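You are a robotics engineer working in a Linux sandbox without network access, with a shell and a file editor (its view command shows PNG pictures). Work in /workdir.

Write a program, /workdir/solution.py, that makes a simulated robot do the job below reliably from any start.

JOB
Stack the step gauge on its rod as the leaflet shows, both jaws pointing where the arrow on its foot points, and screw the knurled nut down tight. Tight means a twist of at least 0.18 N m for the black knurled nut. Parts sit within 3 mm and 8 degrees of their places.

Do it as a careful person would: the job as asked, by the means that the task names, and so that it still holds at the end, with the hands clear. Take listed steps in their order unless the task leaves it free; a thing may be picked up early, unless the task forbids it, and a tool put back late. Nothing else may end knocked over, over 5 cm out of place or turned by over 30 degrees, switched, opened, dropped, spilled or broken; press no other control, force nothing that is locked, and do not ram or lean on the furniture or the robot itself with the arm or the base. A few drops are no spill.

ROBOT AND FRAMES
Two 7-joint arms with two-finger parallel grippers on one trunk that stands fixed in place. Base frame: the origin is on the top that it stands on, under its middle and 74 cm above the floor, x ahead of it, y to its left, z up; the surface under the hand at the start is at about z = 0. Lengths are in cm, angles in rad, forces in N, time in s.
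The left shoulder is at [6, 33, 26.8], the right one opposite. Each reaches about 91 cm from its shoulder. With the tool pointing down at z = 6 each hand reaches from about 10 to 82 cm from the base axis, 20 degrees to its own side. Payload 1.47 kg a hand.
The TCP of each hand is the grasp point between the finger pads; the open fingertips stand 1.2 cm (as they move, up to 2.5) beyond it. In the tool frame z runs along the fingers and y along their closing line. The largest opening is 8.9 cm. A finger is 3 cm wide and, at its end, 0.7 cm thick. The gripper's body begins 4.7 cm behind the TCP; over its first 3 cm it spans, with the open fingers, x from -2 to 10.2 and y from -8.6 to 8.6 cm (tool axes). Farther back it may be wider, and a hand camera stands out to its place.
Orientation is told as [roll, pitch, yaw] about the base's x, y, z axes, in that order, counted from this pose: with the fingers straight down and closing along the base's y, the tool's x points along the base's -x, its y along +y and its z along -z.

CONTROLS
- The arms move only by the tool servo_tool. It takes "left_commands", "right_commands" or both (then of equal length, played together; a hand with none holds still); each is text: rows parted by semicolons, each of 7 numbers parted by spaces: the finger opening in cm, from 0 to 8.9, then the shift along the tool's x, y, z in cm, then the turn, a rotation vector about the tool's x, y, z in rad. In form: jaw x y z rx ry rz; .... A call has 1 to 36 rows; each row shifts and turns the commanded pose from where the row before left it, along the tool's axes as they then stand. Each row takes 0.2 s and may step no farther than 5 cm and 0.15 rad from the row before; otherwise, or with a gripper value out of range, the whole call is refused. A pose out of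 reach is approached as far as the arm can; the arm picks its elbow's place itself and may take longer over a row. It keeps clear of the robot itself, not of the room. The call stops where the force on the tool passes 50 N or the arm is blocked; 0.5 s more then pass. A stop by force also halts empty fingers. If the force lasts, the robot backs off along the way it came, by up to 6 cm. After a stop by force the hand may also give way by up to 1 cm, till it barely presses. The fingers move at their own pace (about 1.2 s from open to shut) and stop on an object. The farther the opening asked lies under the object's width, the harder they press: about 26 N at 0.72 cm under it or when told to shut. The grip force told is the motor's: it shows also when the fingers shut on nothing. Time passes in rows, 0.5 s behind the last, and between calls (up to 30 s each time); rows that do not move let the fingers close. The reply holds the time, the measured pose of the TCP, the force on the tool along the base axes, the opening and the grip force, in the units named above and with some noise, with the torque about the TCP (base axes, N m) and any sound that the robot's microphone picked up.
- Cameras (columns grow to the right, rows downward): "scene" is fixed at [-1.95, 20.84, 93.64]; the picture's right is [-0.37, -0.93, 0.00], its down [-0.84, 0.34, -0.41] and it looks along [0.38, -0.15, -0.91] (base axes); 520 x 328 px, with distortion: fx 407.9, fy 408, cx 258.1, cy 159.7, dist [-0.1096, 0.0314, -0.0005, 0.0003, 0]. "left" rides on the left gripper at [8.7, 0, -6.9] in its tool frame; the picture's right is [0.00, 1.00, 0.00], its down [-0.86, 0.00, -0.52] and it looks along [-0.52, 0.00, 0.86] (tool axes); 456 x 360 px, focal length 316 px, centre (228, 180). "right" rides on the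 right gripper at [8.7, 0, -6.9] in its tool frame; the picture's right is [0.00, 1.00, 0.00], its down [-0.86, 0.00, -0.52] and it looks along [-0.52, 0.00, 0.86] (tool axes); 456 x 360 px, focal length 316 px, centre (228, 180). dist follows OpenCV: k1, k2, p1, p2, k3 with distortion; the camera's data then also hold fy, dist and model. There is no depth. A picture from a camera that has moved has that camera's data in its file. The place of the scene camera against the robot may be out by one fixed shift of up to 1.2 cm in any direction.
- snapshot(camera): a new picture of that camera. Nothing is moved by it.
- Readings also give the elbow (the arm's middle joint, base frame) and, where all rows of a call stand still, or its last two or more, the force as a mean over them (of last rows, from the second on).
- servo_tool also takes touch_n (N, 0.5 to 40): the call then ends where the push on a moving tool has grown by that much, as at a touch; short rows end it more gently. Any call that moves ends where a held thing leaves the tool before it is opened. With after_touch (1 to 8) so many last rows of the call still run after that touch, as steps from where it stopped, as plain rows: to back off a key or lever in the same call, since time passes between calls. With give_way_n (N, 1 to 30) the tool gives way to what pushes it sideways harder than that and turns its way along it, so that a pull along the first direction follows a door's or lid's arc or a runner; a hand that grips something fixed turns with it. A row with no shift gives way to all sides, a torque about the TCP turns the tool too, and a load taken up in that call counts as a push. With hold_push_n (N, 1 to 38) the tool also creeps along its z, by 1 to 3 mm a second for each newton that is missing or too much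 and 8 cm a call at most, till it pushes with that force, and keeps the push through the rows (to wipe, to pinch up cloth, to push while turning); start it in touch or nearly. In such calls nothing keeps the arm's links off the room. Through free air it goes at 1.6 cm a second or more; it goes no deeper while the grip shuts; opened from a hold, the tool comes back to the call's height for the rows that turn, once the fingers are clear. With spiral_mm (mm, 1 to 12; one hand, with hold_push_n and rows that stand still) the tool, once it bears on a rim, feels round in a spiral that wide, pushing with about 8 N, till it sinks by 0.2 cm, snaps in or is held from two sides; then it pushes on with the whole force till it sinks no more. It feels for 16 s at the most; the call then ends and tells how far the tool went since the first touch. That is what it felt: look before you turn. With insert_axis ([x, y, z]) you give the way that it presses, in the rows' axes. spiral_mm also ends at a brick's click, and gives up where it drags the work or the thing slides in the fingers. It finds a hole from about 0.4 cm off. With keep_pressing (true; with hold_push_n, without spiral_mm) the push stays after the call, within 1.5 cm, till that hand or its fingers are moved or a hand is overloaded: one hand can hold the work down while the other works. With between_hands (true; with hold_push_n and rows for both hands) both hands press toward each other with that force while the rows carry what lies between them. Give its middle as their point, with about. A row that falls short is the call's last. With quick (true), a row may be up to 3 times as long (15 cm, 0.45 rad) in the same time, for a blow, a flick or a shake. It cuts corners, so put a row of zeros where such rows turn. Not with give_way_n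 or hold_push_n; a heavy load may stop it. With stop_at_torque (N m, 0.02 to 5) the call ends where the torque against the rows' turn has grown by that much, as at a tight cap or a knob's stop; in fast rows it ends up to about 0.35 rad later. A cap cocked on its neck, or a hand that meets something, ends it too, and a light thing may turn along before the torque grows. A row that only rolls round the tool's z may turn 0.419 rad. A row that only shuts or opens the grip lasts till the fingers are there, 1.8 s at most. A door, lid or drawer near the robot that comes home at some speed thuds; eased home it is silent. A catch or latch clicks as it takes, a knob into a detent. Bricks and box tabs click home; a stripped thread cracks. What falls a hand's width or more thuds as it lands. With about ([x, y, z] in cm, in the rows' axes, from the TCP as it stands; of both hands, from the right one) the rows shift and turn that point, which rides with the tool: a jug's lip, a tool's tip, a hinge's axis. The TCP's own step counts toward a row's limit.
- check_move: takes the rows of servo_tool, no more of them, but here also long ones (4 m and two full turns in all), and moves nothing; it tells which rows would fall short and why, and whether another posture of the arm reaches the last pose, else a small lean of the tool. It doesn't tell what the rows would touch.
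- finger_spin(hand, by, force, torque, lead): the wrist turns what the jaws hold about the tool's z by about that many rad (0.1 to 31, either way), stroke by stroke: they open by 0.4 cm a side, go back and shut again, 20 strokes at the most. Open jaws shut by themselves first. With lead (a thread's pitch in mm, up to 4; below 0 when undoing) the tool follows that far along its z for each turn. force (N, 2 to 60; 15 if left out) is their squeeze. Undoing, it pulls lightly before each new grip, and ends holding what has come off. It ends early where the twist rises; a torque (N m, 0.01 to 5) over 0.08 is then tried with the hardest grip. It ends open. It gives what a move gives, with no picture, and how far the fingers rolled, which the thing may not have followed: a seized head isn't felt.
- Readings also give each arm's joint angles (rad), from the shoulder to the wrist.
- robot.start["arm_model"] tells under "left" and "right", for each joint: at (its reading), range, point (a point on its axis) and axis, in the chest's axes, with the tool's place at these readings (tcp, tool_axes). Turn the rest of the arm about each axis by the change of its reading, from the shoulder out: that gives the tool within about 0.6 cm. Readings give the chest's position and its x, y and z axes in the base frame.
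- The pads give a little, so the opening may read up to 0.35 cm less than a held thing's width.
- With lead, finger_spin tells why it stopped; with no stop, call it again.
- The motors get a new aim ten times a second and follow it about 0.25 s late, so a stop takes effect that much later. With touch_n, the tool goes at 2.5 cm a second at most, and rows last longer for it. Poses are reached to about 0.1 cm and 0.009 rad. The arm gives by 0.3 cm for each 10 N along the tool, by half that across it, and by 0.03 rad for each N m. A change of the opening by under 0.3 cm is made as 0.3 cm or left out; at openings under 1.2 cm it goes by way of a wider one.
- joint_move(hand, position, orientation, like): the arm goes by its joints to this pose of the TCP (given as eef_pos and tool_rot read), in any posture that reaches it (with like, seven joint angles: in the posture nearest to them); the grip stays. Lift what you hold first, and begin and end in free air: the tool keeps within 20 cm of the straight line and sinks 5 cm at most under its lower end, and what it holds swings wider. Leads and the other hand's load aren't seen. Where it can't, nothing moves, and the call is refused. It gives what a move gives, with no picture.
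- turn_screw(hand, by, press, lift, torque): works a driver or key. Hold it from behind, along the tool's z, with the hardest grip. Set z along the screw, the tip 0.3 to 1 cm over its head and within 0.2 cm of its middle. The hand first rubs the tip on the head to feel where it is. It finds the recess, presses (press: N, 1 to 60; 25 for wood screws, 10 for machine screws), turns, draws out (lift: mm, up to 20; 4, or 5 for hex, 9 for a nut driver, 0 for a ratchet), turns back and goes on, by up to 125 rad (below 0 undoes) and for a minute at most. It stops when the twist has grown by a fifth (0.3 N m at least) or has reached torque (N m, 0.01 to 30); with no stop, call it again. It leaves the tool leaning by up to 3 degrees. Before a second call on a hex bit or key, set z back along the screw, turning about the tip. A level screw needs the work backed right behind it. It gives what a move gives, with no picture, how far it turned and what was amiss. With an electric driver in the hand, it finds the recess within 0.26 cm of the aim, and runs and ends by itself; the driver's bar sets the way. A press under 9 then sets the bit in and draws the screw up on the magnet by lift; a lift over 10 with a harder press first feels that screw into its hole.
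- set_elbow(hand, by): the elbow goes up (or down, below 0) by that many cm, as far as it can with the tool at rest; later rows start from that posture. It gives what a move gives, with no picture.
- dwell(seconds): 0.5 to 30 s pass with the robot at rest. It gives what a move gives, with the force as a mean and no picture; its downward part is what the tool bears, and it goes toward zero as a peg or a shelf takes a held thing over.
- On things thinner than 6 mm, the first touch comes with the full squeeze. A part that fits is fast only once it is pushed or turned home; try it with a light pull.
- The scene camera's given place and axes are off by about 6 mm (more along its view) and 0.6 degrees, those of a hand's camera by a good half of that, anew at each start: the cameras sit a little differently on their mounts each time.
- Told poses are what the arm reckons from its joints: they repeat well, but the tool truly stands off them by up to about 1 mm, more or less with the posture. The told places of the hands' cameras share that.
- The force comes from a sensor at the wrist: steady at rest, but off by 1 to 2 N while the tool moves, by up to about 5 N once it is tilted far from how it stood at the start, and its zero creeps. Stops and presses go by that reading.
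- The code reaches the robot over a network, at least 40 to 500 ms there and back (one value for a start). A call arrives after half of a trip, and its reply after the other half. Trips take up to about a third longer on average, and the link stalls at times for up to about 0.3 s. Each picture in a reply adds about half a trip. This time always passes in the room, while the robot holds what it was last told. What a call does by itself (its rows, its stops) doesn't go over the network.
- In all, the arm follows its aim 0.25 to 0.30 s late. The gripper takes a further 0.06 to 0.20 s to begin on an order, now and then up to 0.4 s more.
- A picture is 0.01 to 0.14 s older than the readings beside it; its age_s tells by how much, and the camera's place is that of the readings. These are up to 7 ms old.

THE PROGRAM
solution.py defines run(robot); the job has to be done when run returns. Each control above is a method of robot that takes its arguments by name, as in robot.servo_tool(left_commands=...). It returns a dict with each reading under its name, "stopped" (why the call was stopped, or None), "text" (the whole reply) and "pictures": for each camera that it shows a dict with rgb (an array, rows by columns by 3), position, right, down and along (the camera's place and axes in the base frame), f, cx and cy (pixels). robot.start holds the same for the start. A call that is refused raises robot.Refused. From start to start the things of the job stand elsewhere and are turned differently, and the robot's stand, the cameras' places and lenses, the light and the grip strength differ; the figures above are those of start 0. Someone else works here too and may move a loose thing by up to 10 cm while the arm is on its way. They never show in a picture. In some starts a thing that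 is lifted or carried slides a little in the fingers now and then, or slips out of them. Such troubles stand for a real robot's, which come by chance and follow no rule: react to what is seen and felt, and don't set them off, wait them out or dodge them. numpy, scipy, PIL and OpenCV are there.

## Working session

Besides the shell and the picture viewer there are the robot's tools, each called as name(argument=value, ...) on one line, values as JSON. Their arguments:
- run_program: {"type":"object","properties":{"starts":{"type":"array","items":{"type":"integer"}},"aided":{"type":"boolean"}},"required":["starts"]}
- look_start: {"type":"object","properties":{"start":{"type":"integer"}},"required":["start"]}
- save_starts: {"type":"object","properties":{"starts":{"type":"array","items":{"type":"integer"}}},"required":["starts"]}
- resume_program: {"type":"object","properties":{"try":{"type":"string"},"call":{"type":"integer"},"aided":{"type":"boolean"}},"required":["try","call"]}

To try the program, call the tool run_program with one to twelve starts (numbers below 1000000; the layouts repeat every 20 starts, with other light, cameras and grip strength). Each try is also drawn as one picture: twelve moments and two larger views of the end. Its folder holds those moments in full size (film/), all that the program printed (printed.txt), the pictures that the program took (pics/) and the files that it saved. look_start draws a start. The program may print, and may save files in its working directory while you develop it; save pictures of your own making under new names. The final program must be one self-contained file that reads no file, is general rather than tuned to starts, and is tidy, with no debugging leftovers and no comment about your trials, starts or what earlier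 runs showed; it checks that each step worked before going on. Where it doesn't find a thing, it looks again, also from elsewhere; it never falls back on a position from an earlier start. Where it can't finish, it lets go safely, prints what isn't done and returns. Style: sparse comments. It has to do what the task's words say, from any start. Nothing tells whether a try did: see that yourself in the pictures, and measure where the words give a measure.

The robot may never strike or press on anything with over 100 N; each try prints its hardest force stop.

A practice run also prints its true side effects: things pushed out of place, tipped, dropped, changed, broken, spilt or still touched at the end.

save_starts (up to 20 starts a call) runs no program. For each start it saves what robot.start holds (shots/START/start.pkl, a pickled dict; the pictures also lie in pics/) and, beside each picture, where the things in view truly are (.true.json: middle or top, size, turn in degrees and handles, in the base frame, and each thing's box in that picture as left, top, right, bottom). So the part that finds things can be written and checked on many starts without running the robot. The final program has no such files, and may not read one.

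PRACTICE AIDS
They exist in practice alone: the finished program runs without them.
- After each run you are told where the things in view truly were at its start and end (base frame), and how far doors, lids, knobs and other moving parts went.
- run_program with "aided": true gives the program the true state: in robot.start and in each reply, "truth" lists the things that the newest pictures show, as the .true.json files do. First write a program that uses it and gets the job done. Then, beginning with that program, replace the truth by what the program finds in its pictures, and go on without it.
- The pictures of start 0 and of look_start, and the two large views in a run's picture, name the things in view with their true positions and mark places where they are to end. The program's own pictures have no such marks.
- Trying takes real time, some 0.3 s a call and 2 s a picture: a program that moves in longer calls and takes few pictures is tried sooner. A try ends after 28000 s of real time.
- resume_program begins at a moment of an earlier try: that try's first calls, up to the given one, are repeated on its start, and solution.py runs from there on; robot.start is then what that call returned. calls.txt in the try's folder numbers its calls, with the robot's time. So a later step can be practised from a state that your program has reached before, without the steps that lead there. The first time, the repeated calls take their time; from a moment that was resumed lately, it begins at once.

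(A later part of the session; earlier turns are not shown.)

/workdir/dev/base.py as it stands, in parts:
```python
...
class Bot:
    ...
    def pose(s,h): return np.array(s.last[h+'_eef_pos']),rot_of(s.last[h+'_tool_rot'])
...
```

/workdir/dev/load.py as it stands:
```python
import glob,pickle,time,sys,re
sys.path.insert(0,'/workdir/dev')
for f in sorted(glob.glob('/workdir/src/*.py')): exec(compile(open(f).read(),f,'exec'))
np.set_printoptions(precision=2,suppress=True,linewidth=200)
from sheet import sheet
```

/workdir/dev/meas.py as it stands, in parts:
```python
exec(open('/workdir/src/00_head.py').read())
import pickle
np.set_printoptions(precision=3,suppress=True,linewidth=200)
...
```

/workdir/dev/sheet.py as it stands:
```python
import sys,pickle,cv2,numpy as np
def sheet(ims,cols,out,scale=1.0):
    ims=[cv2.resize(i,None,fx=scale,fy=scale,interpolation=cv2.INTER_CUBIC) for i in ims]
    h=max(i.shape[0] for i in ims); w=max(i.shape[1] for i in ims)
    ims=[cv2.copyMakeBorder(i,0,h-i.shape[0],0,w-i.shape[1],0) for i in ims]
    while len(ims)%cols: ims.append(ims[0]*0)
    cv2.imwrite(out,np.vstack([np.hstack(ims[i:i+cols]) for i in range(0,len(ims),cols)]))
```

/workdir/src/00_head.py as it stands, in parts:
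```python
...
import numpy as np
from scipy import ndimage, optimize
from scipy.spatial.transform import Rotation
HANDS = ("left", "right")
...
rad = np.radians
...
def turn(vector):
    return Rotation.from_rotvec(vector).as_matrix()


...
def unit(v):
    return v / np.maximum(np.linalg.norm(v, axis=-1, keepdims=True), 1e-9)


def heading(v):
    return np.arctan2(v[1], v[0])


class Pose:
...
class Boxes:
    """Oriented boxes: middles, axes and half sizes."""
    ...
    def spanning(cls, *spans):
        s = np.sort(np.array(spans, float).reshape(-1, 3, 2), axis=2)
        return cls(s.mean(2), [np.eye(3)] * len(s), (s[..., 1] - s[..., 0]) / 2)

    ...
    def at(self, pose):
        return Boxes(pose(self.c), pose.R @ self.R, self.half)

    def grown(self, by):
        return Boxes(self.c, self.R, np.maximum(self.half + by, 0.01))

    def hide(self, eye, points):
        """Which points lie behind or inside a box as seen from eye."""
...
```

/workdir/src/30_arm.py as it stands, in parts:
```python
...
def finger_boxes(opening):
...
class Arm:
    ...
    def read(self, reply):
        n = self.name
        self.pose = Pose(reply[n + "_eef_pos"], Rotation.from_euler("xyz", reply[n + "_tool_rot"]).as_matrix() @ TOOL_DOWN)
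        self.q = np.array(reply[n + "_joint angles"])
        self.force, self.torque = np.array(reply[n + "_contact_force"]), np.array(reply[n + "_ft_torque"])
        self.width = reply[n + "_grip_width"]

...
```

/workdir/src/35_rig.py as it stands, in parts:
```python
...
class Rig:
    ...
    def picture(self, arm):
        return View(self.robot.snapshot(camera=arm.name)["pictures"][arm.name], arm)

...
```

```bash
cd /workdir; cat > /tmp/t.py <<'EOF'
exec(open('/workdir/dev/load.py').read())
import json
def rect(pic,t,sc):
    T=Pose([*t['centre'][:2],0],turn(Z*rad(t['yaw'])))
    u,v=np.meshgrid(np.arange(-23,23,1/sc),np.arange(34,-2,-1/sc))
    P=T(np.stack([u,-9.6+v*np.sin(rad(35)),0.2+v*np.cos(rad(35))],-1))
    q=(P-pic['position'])@np.array([pic['right'],pic['down'],pic['along']]).T
    xy=q[...,:2]/q[...,2:]
    if 'dist' in pic: r=(xy**2).sum(-1,keepdims=True); xy=xy*(1+pic['dist'][0]*r+pic['dist'][1]*r*r)
    m=(xy*pic['f']+[pic['cx']-.5,pic['cy']-.5]).astype(np.float32)
    return cv2.remap(pic['rgb'][:,:,::-1].copy(),m[...,0],m[...,1],cv2.INTER_CUBIC)
ims=[]
for s in range(20):
    d=pickle.load(open(f'shots/{s}/start.pkl','rb')); t=[t for t in json.load(open(f'shots/{s}/pics/000_scene.true.json'))['things'] if 'leaflet' in t['name']][0]
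    ims.append(rect(d['pictures']['scene'],t,7))
sheet(ims,5,'v/a.png')
L=pickle.load(open('runs/002_start0/log.pkl','rb')); t=dict(centre=[59,9.9],yaw=-88)
p=L[0]['pic']; R=np.array([p['right'],p['down'],p['along']]).T; p['position']=p['position']+R@[.44,.09,-.68]; R=R@turn([-.006,-.008,.017]); p['right'],p['down'],p['along']=R.T
cv2.imwrite('v/b.png',rect(p,t,20))
EOF
python3 /tmp/t.py
```

```text
(no output)
```

View /workdir/v/a.png

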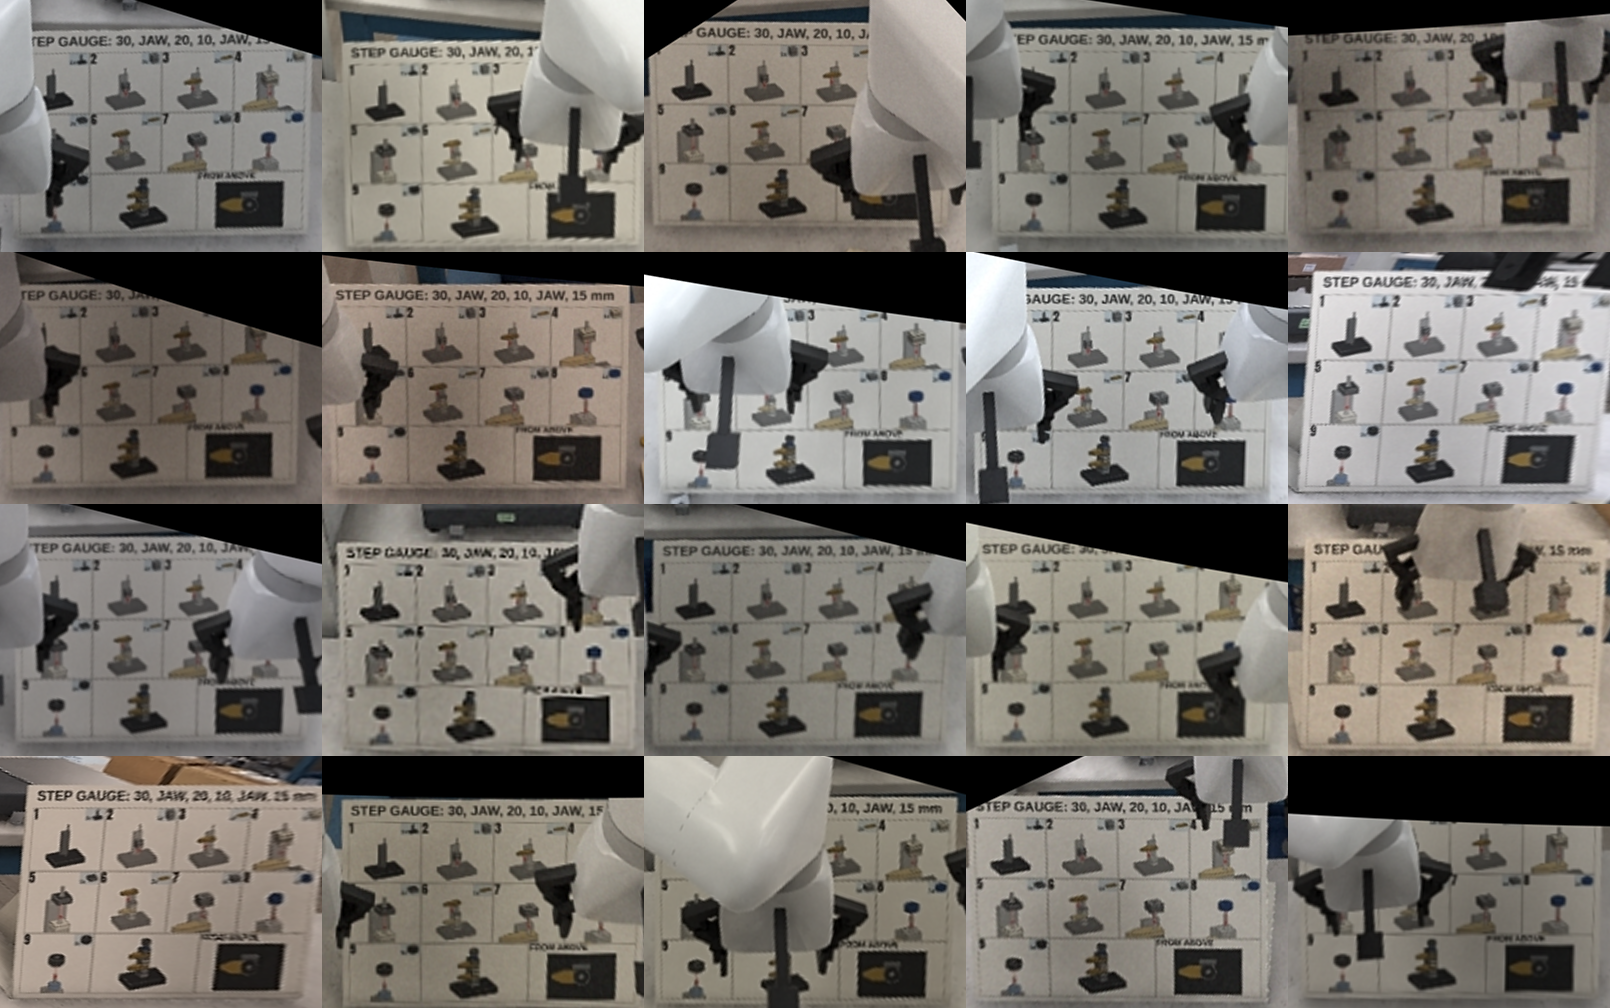

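View /workdir/v/b.png

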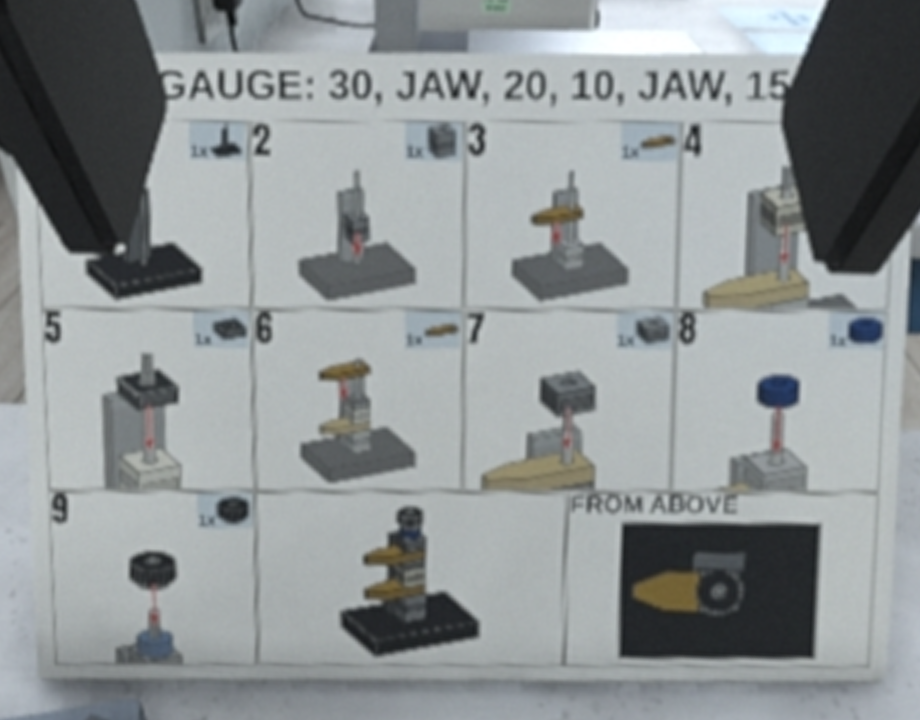

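```bash
cd /workdir; sed -i 's/from scipy import ndimage, optimize/from scipy import ndimage, sparse/' src/00_head.py; sed -i 's/^import pickle$/import pickle\nfrom scipy import optimize/' dev/meas.py
cat > src/10_shapes.py <<'EOF'


# Shapes. An edge row holds: point, tangent, the normals of both faces, outline-only flag, length it stands for.

def rectangle(x0, x1, y0, y1):
    return [(x0, y0), (x1, y0), (x1, y1), (x0, y1)]


def circle(radius, n=24, x=0.0):
    return [(x + radius * np.cos(a), radius * np.sin(a)) for a in np.arange(n) * 2 * np.pi / n]


def line(a, b, step, first, second, outline=False, weight=1.0):
    a, b = np.array(a, float), np.array(b, float)
    length = np.linalg.norm(b - a)
    n = max(1, round(length / step))
    return [[*(a + (b - a) * (i + 0.5) / n), *unit(b - a), *first, *second, outline, weight * length / n]
            for i in range(n)]


def prism(corners, z0, z1, step, smooth=False, bottom=True):
    corners, rows = np.array(corners, float), []
    ahead = np.roll(corners, -1, 0)
    normals = np.cross(np.c_[unit(ahead - corners), np.zeros(len(corners))], Z)
    for i, (a, b) in enumerate(zip(corners, ahead)):
        rows += line([*a, z1], [*b, z1], step, Z, normals[i])
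        rows += line([*a, z0], [*b, z0], step, -Z, normals[i]) if bottom else []
        rows += line([*a, z0], [*a, z1], step, normals[i - 1], normals[i], smooth)
    return rows


class Kind:
    def __init__(self, name, edges, solid, hiding=None):
        self.name, self.edges, self.solid = name, np.array(edges, float), solid
        self.hiding = solid if hiding is None else hiding


class Part(Kind):
    """A plate with an outline in x and y, and a bore along z through the origin."""

    def __init__(self, name, outline, height, shade, form="block"):
        self.outline, self.height, self.shade, self.form = np.array(outline, float), height, shade, form
        low, high = self.outline.min(0), self.outline.max(0)
        self.width, self.middle = high[1] - low[1], np.array([*(low + high) / 2, 0])
        self.corners = np.array([[*c, z] for c in outline for z in (-height / 2, height / 2)])
        edges = prism(outline, -height / 2, height / 2, 0.3, form == "round")
        bore = circle(0.35, 12)
        for up, (a, b) in itertools.product((1, -1), zip(bore, np.roll(bore, 1, 0))):
            z = up * (height / 2 - 0.05)
            edges += line([*a, z], [*b, z], 1, up * Z, up * Z, weight=1.5)
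        solid = Boxes.spanning([low[0], high[0], low[1], high[1], -height / 2, height / 2])
        if form == "jaw":
            solid = Boxes.spanning([-3.2, 1.2, -1.2, 1.2, -0.5, 0.5], [-4.2, -3.2, -1.1, 1.1, -0.5, 0.5],
                                   [-5.2, -4.2, -0.75, 0.75, -0.5, 0.5])
        if form == "round":
            slats = [np.pi * i / 6 for i in range(6)]
            solid = Boxes([(0, 0, 0)] * 6, [turn(Z * a) for a in slats], [(high[0], 0.27 * high[0], height / 2)] * 6)
        super().__init__(name, edges, solid)
        spins = {"block": 4, "jaw": 1, "round": 24}[form]
        self.symmetries = np.array([turn(Z * 2 * np.pi * i / spins) @ turn(X * flip)
                                    for flip in (0, np.pi) for i in range(spins)])


SQUARE = rectangle(-1.2, 1.2, -1.2, 1.2)
TALL = Part("30 mm steel block", SQUARE, 3.0, "steel")
WHITE = Part("20 mm ceramic block", SQUARE, 2.0, "white")
SHORT = Part("15 mm steel block", SQUARE, 1.5, "steel")
CARBIDE = Part("10 mm carbide block", SQUARE, 1.0, "dark")
JAW = Part("jaw", [(1.2, -1.2), (1.2, 1.2), (-3.2, 1.2), (-5.2, 0.4), (-5.2, -0.4), (-3.2, -1.2)], 1.0, "brass", "jaw")
COLLAR = Part("collar", circle(1.1), 1.0, "blue", "round")
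NUT = Part("nut", circle(1.4), 1.6, "black", "round")
STACK = (TALL, JAW, WHITE, CARBIDE, JAW, SHORT, COLLAR, NUT)

# The foot's origin lies under the rod, its fence stands toward +y and its arrow points along -x.
PLATE_TOP, FENCE_TOP, ROD_TOP, BOARD_TOP = 2.0, 11.2, 14.6, 1.8
FOOT = Kind("foot",
            prism(rectangle(-6, 6, -4.24, 4.24), 0, PLATE_TOP - 0.06, 0.6, bottom=False)
            + prism(rectangle(-1.5, 1.5, 1.42, 2.32), PLATE_TOP, FENCE_TOP - 0.02, 0.4, bottom=False)
            + [row for row in prism(circle(0.29), PLATE_TOP + 3, ROD_TOP - 0.1, 0.5, True, False) if row[12]],
            Boxes.spanning([-6, 6, -4.25, 4.25, 0, PLATE_TOP], [-1.5, 1.5, 1.4, 2.33, 0, FENCE_TOP],
                           [-0.3, 0.3, -0.3, 0.3, 0, ROD_TOP]),
            Boxes.spanning([-6, 6, -4.25, 4.25, 0, PLATE_TOP - 0.05], [-1.5, 1.5, 1.42, 2.32, 0, FENCE_TOP],
                           [-0.22, 0.22, -0.22, 0.22, 0, ROD_TOP]))
BOARD = Kind("board",
             [row for R in (turn(Z * i * np.pi / 2) for i in range(4))
              for row in line(R @ [7.97, -7, BOARD_TOP - 0.06], R @ [7.97, 7, BOARD_TOP - 0.06], 0.7, Z, R @ X, True)],
             Boxes.spanning([-8, 8, -7.6, 7.6, 0, BOARD_TOP], [-7.6, 7.6, -8, 8, 0, BOARD_TOP]))


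def leaflet_kind():
    face = Pose((0, 0, 0.2), turn(X * rad(62)))
    strokes = [(-20.3, v, 20.3, v) for v in (0.8, 9.4, 18.0)] + [(-21, 0, 21, 0), (-21, 0, -21, 20), (21, 0, 21, 20)]
    strokes += [(-10.15, 0.8, -10.15, 20), (0, 9.4, 0, 20), (10.15, 9.4, 10.15, 20), (5.1, 0.8, 5.1, 9.4)]
    strokes += 2 * [(8, 1.15, 17.7, 1.15), (8, 7.7, 17.7, 7.7), (8, 1.15, 8, 7.7), (17.7, 1.15, 17.7, 7.7)]
    edges = [row for u0, v0, u1, v1 in strokes
             for row in line(face([u0, v0, 0]), face([u1, v1, 0]), 2.5, face.R @ Z, face.R @ Z)]
    sheet = Boxes.spanning([-21, 21, 0, 30, -0.6, 0]).at(face)
    return Kind("leaflet", edges, sheet.grown(0.5) + Boxes.spanning([-21, 21, 1, 20, 0, 1], [-21, 21, 10, 20, 0, 20]), sheet)


LEAFLET = leaflet_kind()
FLAT, FREE = np.eye(6)[:, [0, 1, 5]], np.eye(6)


class Thing:
    """A kind at a pose; ways holds the motions (shift, turn) that a fit may give it."""

    def __init__(self, kind, pose, ways=FLAT):
        self.kind, self.pose, self.ways, self.score = kind, pose, ways, 0.0

    @property
    def middle(self):
        return self.pose(self.kind.middle)

    @property
    def tilt(self):
        return np.arccos(min(1.0, abs(self.pose.R[2, 2])))


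def solids(things):
    return sum((t.kind.solid.at(t.pose) for t in things), Boxes())


def hiders(things):
    return sum((t.kind.hiding.at(t.pose) for t in things), Boxes()).grown(-0.03)
EOF
cat > src/20_view.py <<'EOF'


# Pictures

BINS = 8
CHANCE = 0.25


def sample(image, uv):
    flat = np.asarray(uv, np.float32).reshape(-1, 2)
    rows = np.resize(flat, (len(flat) // 1024 + 1, 1024, 2)) if len(flat) else np.zeros((1, 1, 2), np.float32)
    out = cv2.remap(image, rows, None, cv2.INTER_LINEAR, borderMode=cv2.BORDER_REPLICATE)
    return out.reshape(-1, *image.shape[2:])[:len(flat)].reshape(uv.shape[:-1] + image.shape[2:])


class View:
    """A picture of a hand camera, with a map of its edges by direction."""

    def __init__(self, picture, arm):
        self.arm, self.tool = arm, arm.pose
        self.mount = Pose(picture["position"], np.array([picture[k] for k in ("right", "down", "along")]).T)
        self.f, self.centre = picture["f"], np.array([picture["cx"], picture["cy"]]) - 0.5
        self.fingers = finger_boxes(arm.width).at(arm.pose)
        self.rgb = cv2.GaussianBlur(picture["rgb"].astype(np.float32), (0, 0), 0.7)
        self.size = np.array(self.rgb.shape[1::-1])
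        self.image = np.log(self.rgb + 40) @ np.array([[70, 70, 70], [40, 0, -40], [-20, 40, -20]], np.float32).T / 2
        self.held = Boxes()
        self.edges = self.edge_maps()

    def edge_maps(self):
        broad = cv2.GaussianBlur(self.image, (0, 0), 2.5)
        slopes = [[cv2.Sobel(image, -1, *d, scale=1 / 8) for d in ((1, 0), (0, 1))] for image in (self.image, broad)]
        maps = []
        for a in np.arange(BINS) * np.pi / BINS:
            c, s = float(np.cos(a)), float(np.sin(a))
            x, y = np.meshgrid(np.arange(-4, 5), np.arange(-4, 5))
            along = np.exp(-((x * c + y * s) / 0.6) ** 2 - ((y * c - x * s) / 2.6) ** 2).astype(np.float32)
            fine, wide = [cv2.filter2D(dx * c + dy * s, -1, along / along.sum()) for dx, dy in slopes]
            maps.append(np.linalg.norm(fine - 0.8 * wide, axis=2))
        maps = np.array(maps)
        floor = 0.8 + 2 * float(np.median(maps))
        return (maps ** 2 / (maps ** 2 + floor ** 2) * (maps / (maps.max(0) + 1e-6)) ** 2).astype(np.float32)

    @property
    def eye(self):
        return self.mount @ Pose(self.arm.lens[:3], turn(self.arm.lens[3:]))

    def project(self, points):
        eye = self.eye
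        q = (points - eye.p) @ eye.R
        return q[..., :2] / np.maximum(q[..., 2:], 0.1) * self.f + self.centre

    def scale(self, point):
        return self.f / max(1.0, (point - self.eye.p) @ self.eye.R[:, 2])

    def shows(self, points, cover=Boxes()):
        uv = self.project(points)
        inside = ((uv > 3) & (uv < self.size - 4)).all(-1)
        return inside & ~(self.fingers.grown(0.08) + self.held + cover).hide(self.eye.p, points)

    def trace(self, edges, R, p):
        """Edge points for one or many rotations: places, pixels, pixel normals and visible length in cm."""
        back = np.swapaxes(R, -1, -2)
        points = edges[:, :3] @ back + p
        sight = unit(self.eye.p - points)
        first, second = [((edges[:, k:k + 3] @ back) * sight).sum(-1) for k in (6, 9)]
        facing = np.where(edges[:, 12] > 0, (first > 0) != (second > 0), (first > 0) | (second > 0))
        facing &= (edges[:, 6:9] != edges[:, 9:12]).any(1) | (first > 0.2)
        tangent = edges[:, 3:6] @ back
        uv = self.project(points)
        along = unit(self.project(points + 0.01 * tangent) - uv)
        length = edges[:, 13] * np.linalg.norm(np.cross(tangent, sight), axis=-1) * facing
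        return points, uv, along[..., ::-1] * [-1, 1], length

    def visible(self, thing, cover):
        points, uv, normal, length = self.trace(thing.kind.edges, thing.pose.R, thing.pose.p)
        if not isinstance(thing.kind, Part):
            cover = cover + hiders([thing]).grown(-0.04)
        keep = length > 0.01
        keep[keep] = self.shows(points[keep], cover)
        return points[keep], uv[keep], normal[keep], length[keep]

    def strength(self, uv, normal, maps=None):
        maps = self.edges if maps is None else maps
        u, v = np.moveaxis(np.clip(np.round(uv), 0, self.size - 1).astype(int), -1, 0)
        return maps[bin_of(normal), v, u]

    def widened(self, pixels):
        size = 2 * max(1, round(pixels)) + 1
        return np.array([cv2.blur(cv2.dilate(m, np.ones((size, size))), (size, size)) for m in self.edges])

    def offsets(self, uv, normal, reach):
        """How far along each normal the picture's edge lies, and how clear it is."""
        steps = np.arange(-reach - 0.5, reach + 0.6, 0.25)
        along = normal[:, None, ::-1] * [-1, 1]
        profile = sum(sample(self.image, uv[:, None] + steps[:, None] * normal[:, None] + k * along) for k in (-1.2, 0, 1.2))
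        slope, steps = np.linalg.norm(profile[:, 4:] - profile[:, :-4], axis=2) / 3, steps[2:-2]
        slope = ndimage.gaussian_filter1d(slope, 1.2, axis=1, mode="nearest")
        peak = np.zeros(slope.shape, bool)
        peak[:, 1:-1] = (slope[:, 1:-1] >= slope[:, 2:]) & (slope[:, 1:-1] >= slope[:, :-2])
        merit = peak * slope / (slope + 8) * np.exp(-(steps / reach) ** 2)
        best, rows = np.clip(merit.argmax(1), 1, len(steps) - 2), np.arange(len(uv))
        a, b, c = (slope[rows, best + k] for k in (-1, 0, 1))
        fine = np.clip((a - c) / np.minimum(a - 2 * b + c, -1e-6), -1, 1) / 8
        return steps[best] + fine, peak.any(1) * b ** 2 / (b ** 2 + 16)


def bin_of(normal):
    return np.round(np.arctan2(normal[..., 1], normal[..., 0]) * BINS / np.pi).astype(int) % BINS


def fit(things, views, reaches, cover=Boxes(), lenses=()):
    """Draws the things' edges onto the pictures' edges; also corrects the cameras of the arms in lenses."""
    ends = np.cumsum([0] + [t.ways.shape[1] for t in things] + [6] * len(lenses))
    spread = np.array([0.4] * 3 + [0.008] * 3)
    for reach in reaches:
        rows, gaps, weights = [], [], []
        for (i, thing), view in itertools.product(enumerate(things), views):
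            points, uv, normal, length = view.visible(thing, cover + hiders(things[:i] + things[i + 1:]))
            if len(uv) < 3:
                continue
            gap, clear = view.offsets(uv, normal, reach)
            eye = view.eye
            q = (points - eye.p) @ eye.R
            a = np.c_[normal, -(normal * q[:, :2]).sum(1) / q[:, 2]] * view.f / q[:, 2:]
            b = a @ eye.R.T
            J = np.zeros((len(uv), ends[-1]))
            J[:, ends[i]:ends[i + 1]] = np.c_[b, np.cross(points - thing.pose.p, b)] @ thing.ways
            if view.arm in lenses:
                k = len(things) + lenses.index(view.arm)
                J[:, ends[k]:ends[k + 1]] = np.c_[-a, np.cross(a, q)]
            rows.append(J)
            gaps.append(gap)
            weights.append(clear * np.minimum(length, 0.4))
        if not rows:
            return
        J, gap, weight = np.concatenate(rows), np.concatenate(gaps), np.concatenate(weights)
        stiff = np.concatenate([np.abs(t.ways).T @ [2, 2, 2, 5, 5, 5] for t in things] + [0.3 / spread ** 2] * len(lenses))
        wish = np.concatenate([np.zeros(ends[len(things)])] + [-arm.lens for arm in lenses])
        step = np.zeros(ends[-1])
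        for width in (0.7, 0.4, 0.25):
            w = weight / (1 + ((gap - J @ step) / (width * reach)) ** 2)
            step = np.linalg.solve(J.T * w @ J + np.diag(stiff), J.T @ (w * gap) + stiff * wish)
        for thing, a, b in zip(things, ends, ends[1:]):
            motion = thing.ways @ step[a:b]
            thing.pose = Pose(thing.pose.p + motion[:3], turn(motion[3:]) @ thing.pose.R)
        for arm, a in zip(lenses, ends[len(things):]):
            arm.lens = arm.lens + step[a:a + 6]


def evidence(thing, views, cover=Boxes()):
    """Edge length per picture that is found beyond chance, and the share of the visible edges that is found."""
    found = total = 0.0
    for view in views:
        _, uv, normal, length = view.visible(thing, cover)
        strength = np.max([view.strength(uv + k * normal, normal) * (1 - 0.2 * abs(k)) for k in (-0.8, 0, 0.8)], 0)
        found, total = found + strength @ length, total + length.sum()
    return (found - 1.4 * CHANCE * total) / len(views), found / max(total, 1.0)


def find_fixtures(kind, views, xs, ys, yaws, count=1, apart=14):
    """The best places on the table for a large thing, searched on a grid."""
    edges = kind.edges[::1 + len(kind.edges) // 130] if kind is not FOOT else kind.edges[(kind.edges[:, 12] == 0)][::2]
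    grid = np.array([(x, y, 0) for x in xs for y in ys], float)
    scores = np.zeros((len(yaws), len(grid)))
    for view in views:
        maps = view.widened(0.4 * view.scale(grid.mean(0)))
        maps -= maps.mean() + 0.1
        for i, yaw in enumerate(yaws):
            points, _, normal, length = view.trace(edges, turn(Z * yaw), grid.mean(0))
            weight = edges[:, 13] if kind is BOARD else length
            uv = view.project(points[weight > 0] + (grid - grid.mean(0))[:, None])
            inside = ((uv > 0) & (uv < view.size)).all(-1)
            scores[i] += (view.strength(uv, normal[weight > 0], maps) * inside) @ weight[weight > 0]
    tried = []
    for _ in range(6 * count):
        i, j = np.unravel_index(scores.argmax(), scores.shape)
        near = np.ix_(np.cos(yaws - yaws[i]) > 0.97, np.linalg.norm(grid - grid[j], axis=1) < 2.5)
        scores[near] = -np.inf
        thing = Thing(kind, Pose(grid[j], turn(Z * yaws[i])))
        fit([thing], views, (8, 6, 4))
        thing.score = sum(match(Thing(kind, thing.pose), view) for view in views) / len(views)
        tried.append(thing)
    found = []
    for thing in sorted(tried, key=lambda t: -t.score):
        if all(np.linalg.norm(thing.pose.p - t.pose.p) > apart for t in found):
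            found.append(thing)
    return found[:count]


def match(thing, view):
    fit([thing], [view], (5, 3))
    return evidence(thing, [view])[0]
EOF
cat > dev/data.py <<'EOF'
exec(open('/workdir/dev/load.py').read())
class A: pass
def load(f):
    d=pickle.load(open(f,'rb')); arms={h:A() for h in HANDS}
    for h,a in arms.items(): a.lens=np.zeros(6); a.name=h
    V=[]
    for v in d['views']:
        a=arms[v['hand']]; a.pose=Pose(*v['tool']); a.width=v['width']; w=View(v['pic'],a); w.tag=v['tag']; w.raw=v['pic']['rgb']; V.append(w)
    return d['truth'],V,list(arms.values())
def draw(view,things,cover=Boxes(),sc=2,crop=None,r=30):
    im=cv2.resize(view.raw[:,:,::-1],None,fx=sc,fy=sc,interpolation=cv2.INTER_CUBIC)
    for t in things:
        for u in view.visible(t,cover)[1]: cv2.circle(im,tuple(np.round((u+.5)*sc-.5).astype(int)),1,(0,0,255),-1)
    if crop is not None:
        u=(view.project(crop)+.5)*sc; im=cv2.getRectSubPix(im,(2*r*sc,2*r*sc),(float(u[0]),float(u[1])))
    return im[::-1,::-1].copy()
FILES=sorted(glob.glob('/workdir/runs/00[56]*/data.pkl'))
EOF
cat > /tmp/t.py <<'EOF'
exec(open('/workdir/dev/data.py').read())
for f in FILES:
    t0=time.time(); T,V,arms=load(f); t1=time.time(); over=[v for v in V if v.tag=='over']
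    foot=find_fixtures(FOOT,over,np.arange(14,46),np.arange(-24,25),rad(np.arange(0,360,6)),2,3)
    boards=find_fixtures(BOARD,over,np.arange(16,46),np.arange(-42,43),rad(np.arange(0,90,4)),3)
    leaf=find_fixtures(LEAFLET,over,np.arange(32,58),np.arange(-28,29),rad(np.arange(-110,-69,2)),2,3)
    t2=time.time()
    th=[foot[0]]+boards[:2]
    s='%s %.1f %.1f'%(f[-12:-9],t1-t0,t2-t1)+' scores '+str([round(float(t.score)) for t in foot+boards+leaf])
    fit(th,[v for v in V if v.tag in('over','side','foot')],(10,8,6,4,3,2,2),lenses=arms)
    for t in th+leaf[:1]:
        p=t.pose([0,9.65,0]) if t.kind is LEAFLET else t.pose.p
        g=min([g for g in T if t.kind.name in g['name']],key=lambda g:np.linalg.norm(p[:2]-g['centre'][:2])); m=90 if t.kind is BOARD else 360
        s+=' | %s %.1f'%(p[:2]-g['centre'][:2],(np.degrees(heading(t.pose.R[:,0]))-g['yaw']+m/2)%m-m/2)
    print(s,'%.1f'%(time.time()-t2),' ev %.2f'%evidence(foot[0],[v for v in V if v.tag=='foot'])[1])
EOF
python3 /tmp/t.py
```

```text
101 2.2 2.9 scores [34, 11, 13, 10, 8, 82, 52] | [0.01 0.  ] -0.1 | [0.07 0.13] -0.4 | [ 0.04 -0.03] 0.1 | [ 0.72 -0.29] 0.2 0.3  ev 0.88
102 2.4 3.2 scores [35, 4, 10, 9, 9, 69, 38] | [-0.12 -0.07] 0.5 | [-0.14 -0.02] 0.1 | [  7.53 -17.82] -2.6 | [-0.21  0.11] -0.3 0.3  ev 0.90
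103 2.1 3.1 scores [35, 6, 11, 9, 9, 80, 48] | [0.02 0.03] -0.3 | [ 0.01 -0.08] 0.0 | [  6.   -16.02] -10.2 | [0.14 0.05] -1.0 0.3  ev 0.86
104 2.2 3.0 scores [32, 12, 20, 6, 6, 82, 44] | [0.03 0.02] 0.2 | [-0.04 -0.1 ] 0.3 | [ 5.84 15.96] 0.2 | [-0.07 -0.  ] 1.3 0.3  ev 0.86
105 1.8 2.9 scores [28, 8, 7, 7, 70, 42] | [-0.03 -0.08] 0.3 | [ 0.02 -0.07] -0.0 | [-0.03  0.1 ] 0.6 | [0.28 0.26] -0.9 0.3  ev 0.86
106 1.9 3.0 scores [31, 11, 13, 9, 9, 79, 45] | [0.03 0.03] 0.2 | [0.07 0.02] 0.4 | [  4.53 -15.91] -0.6 | [-0.03 -0.14] 0.4 0.3  ev 0.87
107 1.9 2.9 scores [33, 13, 21, 12, 8, 87, 58] | [ 0.01 -0.01] 0.0 | [-0.05 -0.07] 0.1 | [  3.97 -15.85] -0.2 | [ 0.27 -0.17] -0.5 0.3  ev 0.90
108 2.0 3.0 scores [35, 12, 16, 10, 6, 99, 54] | [-0.03 -0.04] -0.7 | [-0.02  0.07] -0.2 | [ 5.49 15.85] -4.1 | [ 0.73 -0.34] 0.7 0.3  ev 0.87
109 2.1 3.0 scores [29, 10, 12, 9, 7, 72, 44] | [-0.08  0.04] -0.1 | [-0.04  0.16] -0.1 | [-0.02  0.12] -0.1 | [0.34 0.36] -1.0 0.3  ev 0.87
110 2.2 2.9 scores [31, 4, 15, 8, 8, 68, 41] | [0.07 0.13] 0.1 | [0.21 0.06] 0.3 | [-0.06  0.04] 0.6 | [0.36 0.18] 1.3 0.3  ev 0.89
111 2.0 3.0 scores [26, 7, 16, 7, 6, 77, 42] | [-0.11 -0.01] -0.5 | [-0.1   0.09] -0.3 | [0.01 0.01] -0.2 | [ 0.53 -0.29] -2.1 0.3  ev 0.90
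112 2.0 3.0 scores [32, 6, 14, 10, 6, 70, 45] | [ 0.02 -0.07] 0.5 | [ 0.05 -0.05] 0.6 | [0.1 0. ] 0.6 | [0.32 0.03] 0.8 0.3  ev 0.87
114 1.9 3.0 scores [29, 7, 13, 5, 82, 48] | [-0.04 -0.08] 0.2 | [-0.08 -0.13] -0.6 | [ 13.66 -10.08] 30.5 | [0.49 0.23] 0.2 0.3  ev 0.87
118 2.2 3.0 scores [34, 15, 9, 6, 6, 71, 45] | [ 0.   -0.05] -0.6 | [-0.07 -0.04] 0.3 | [ 0.09 -0.02] 0.3 | [-0.06  0.13] 0.3 0.3  ev 0.87
```

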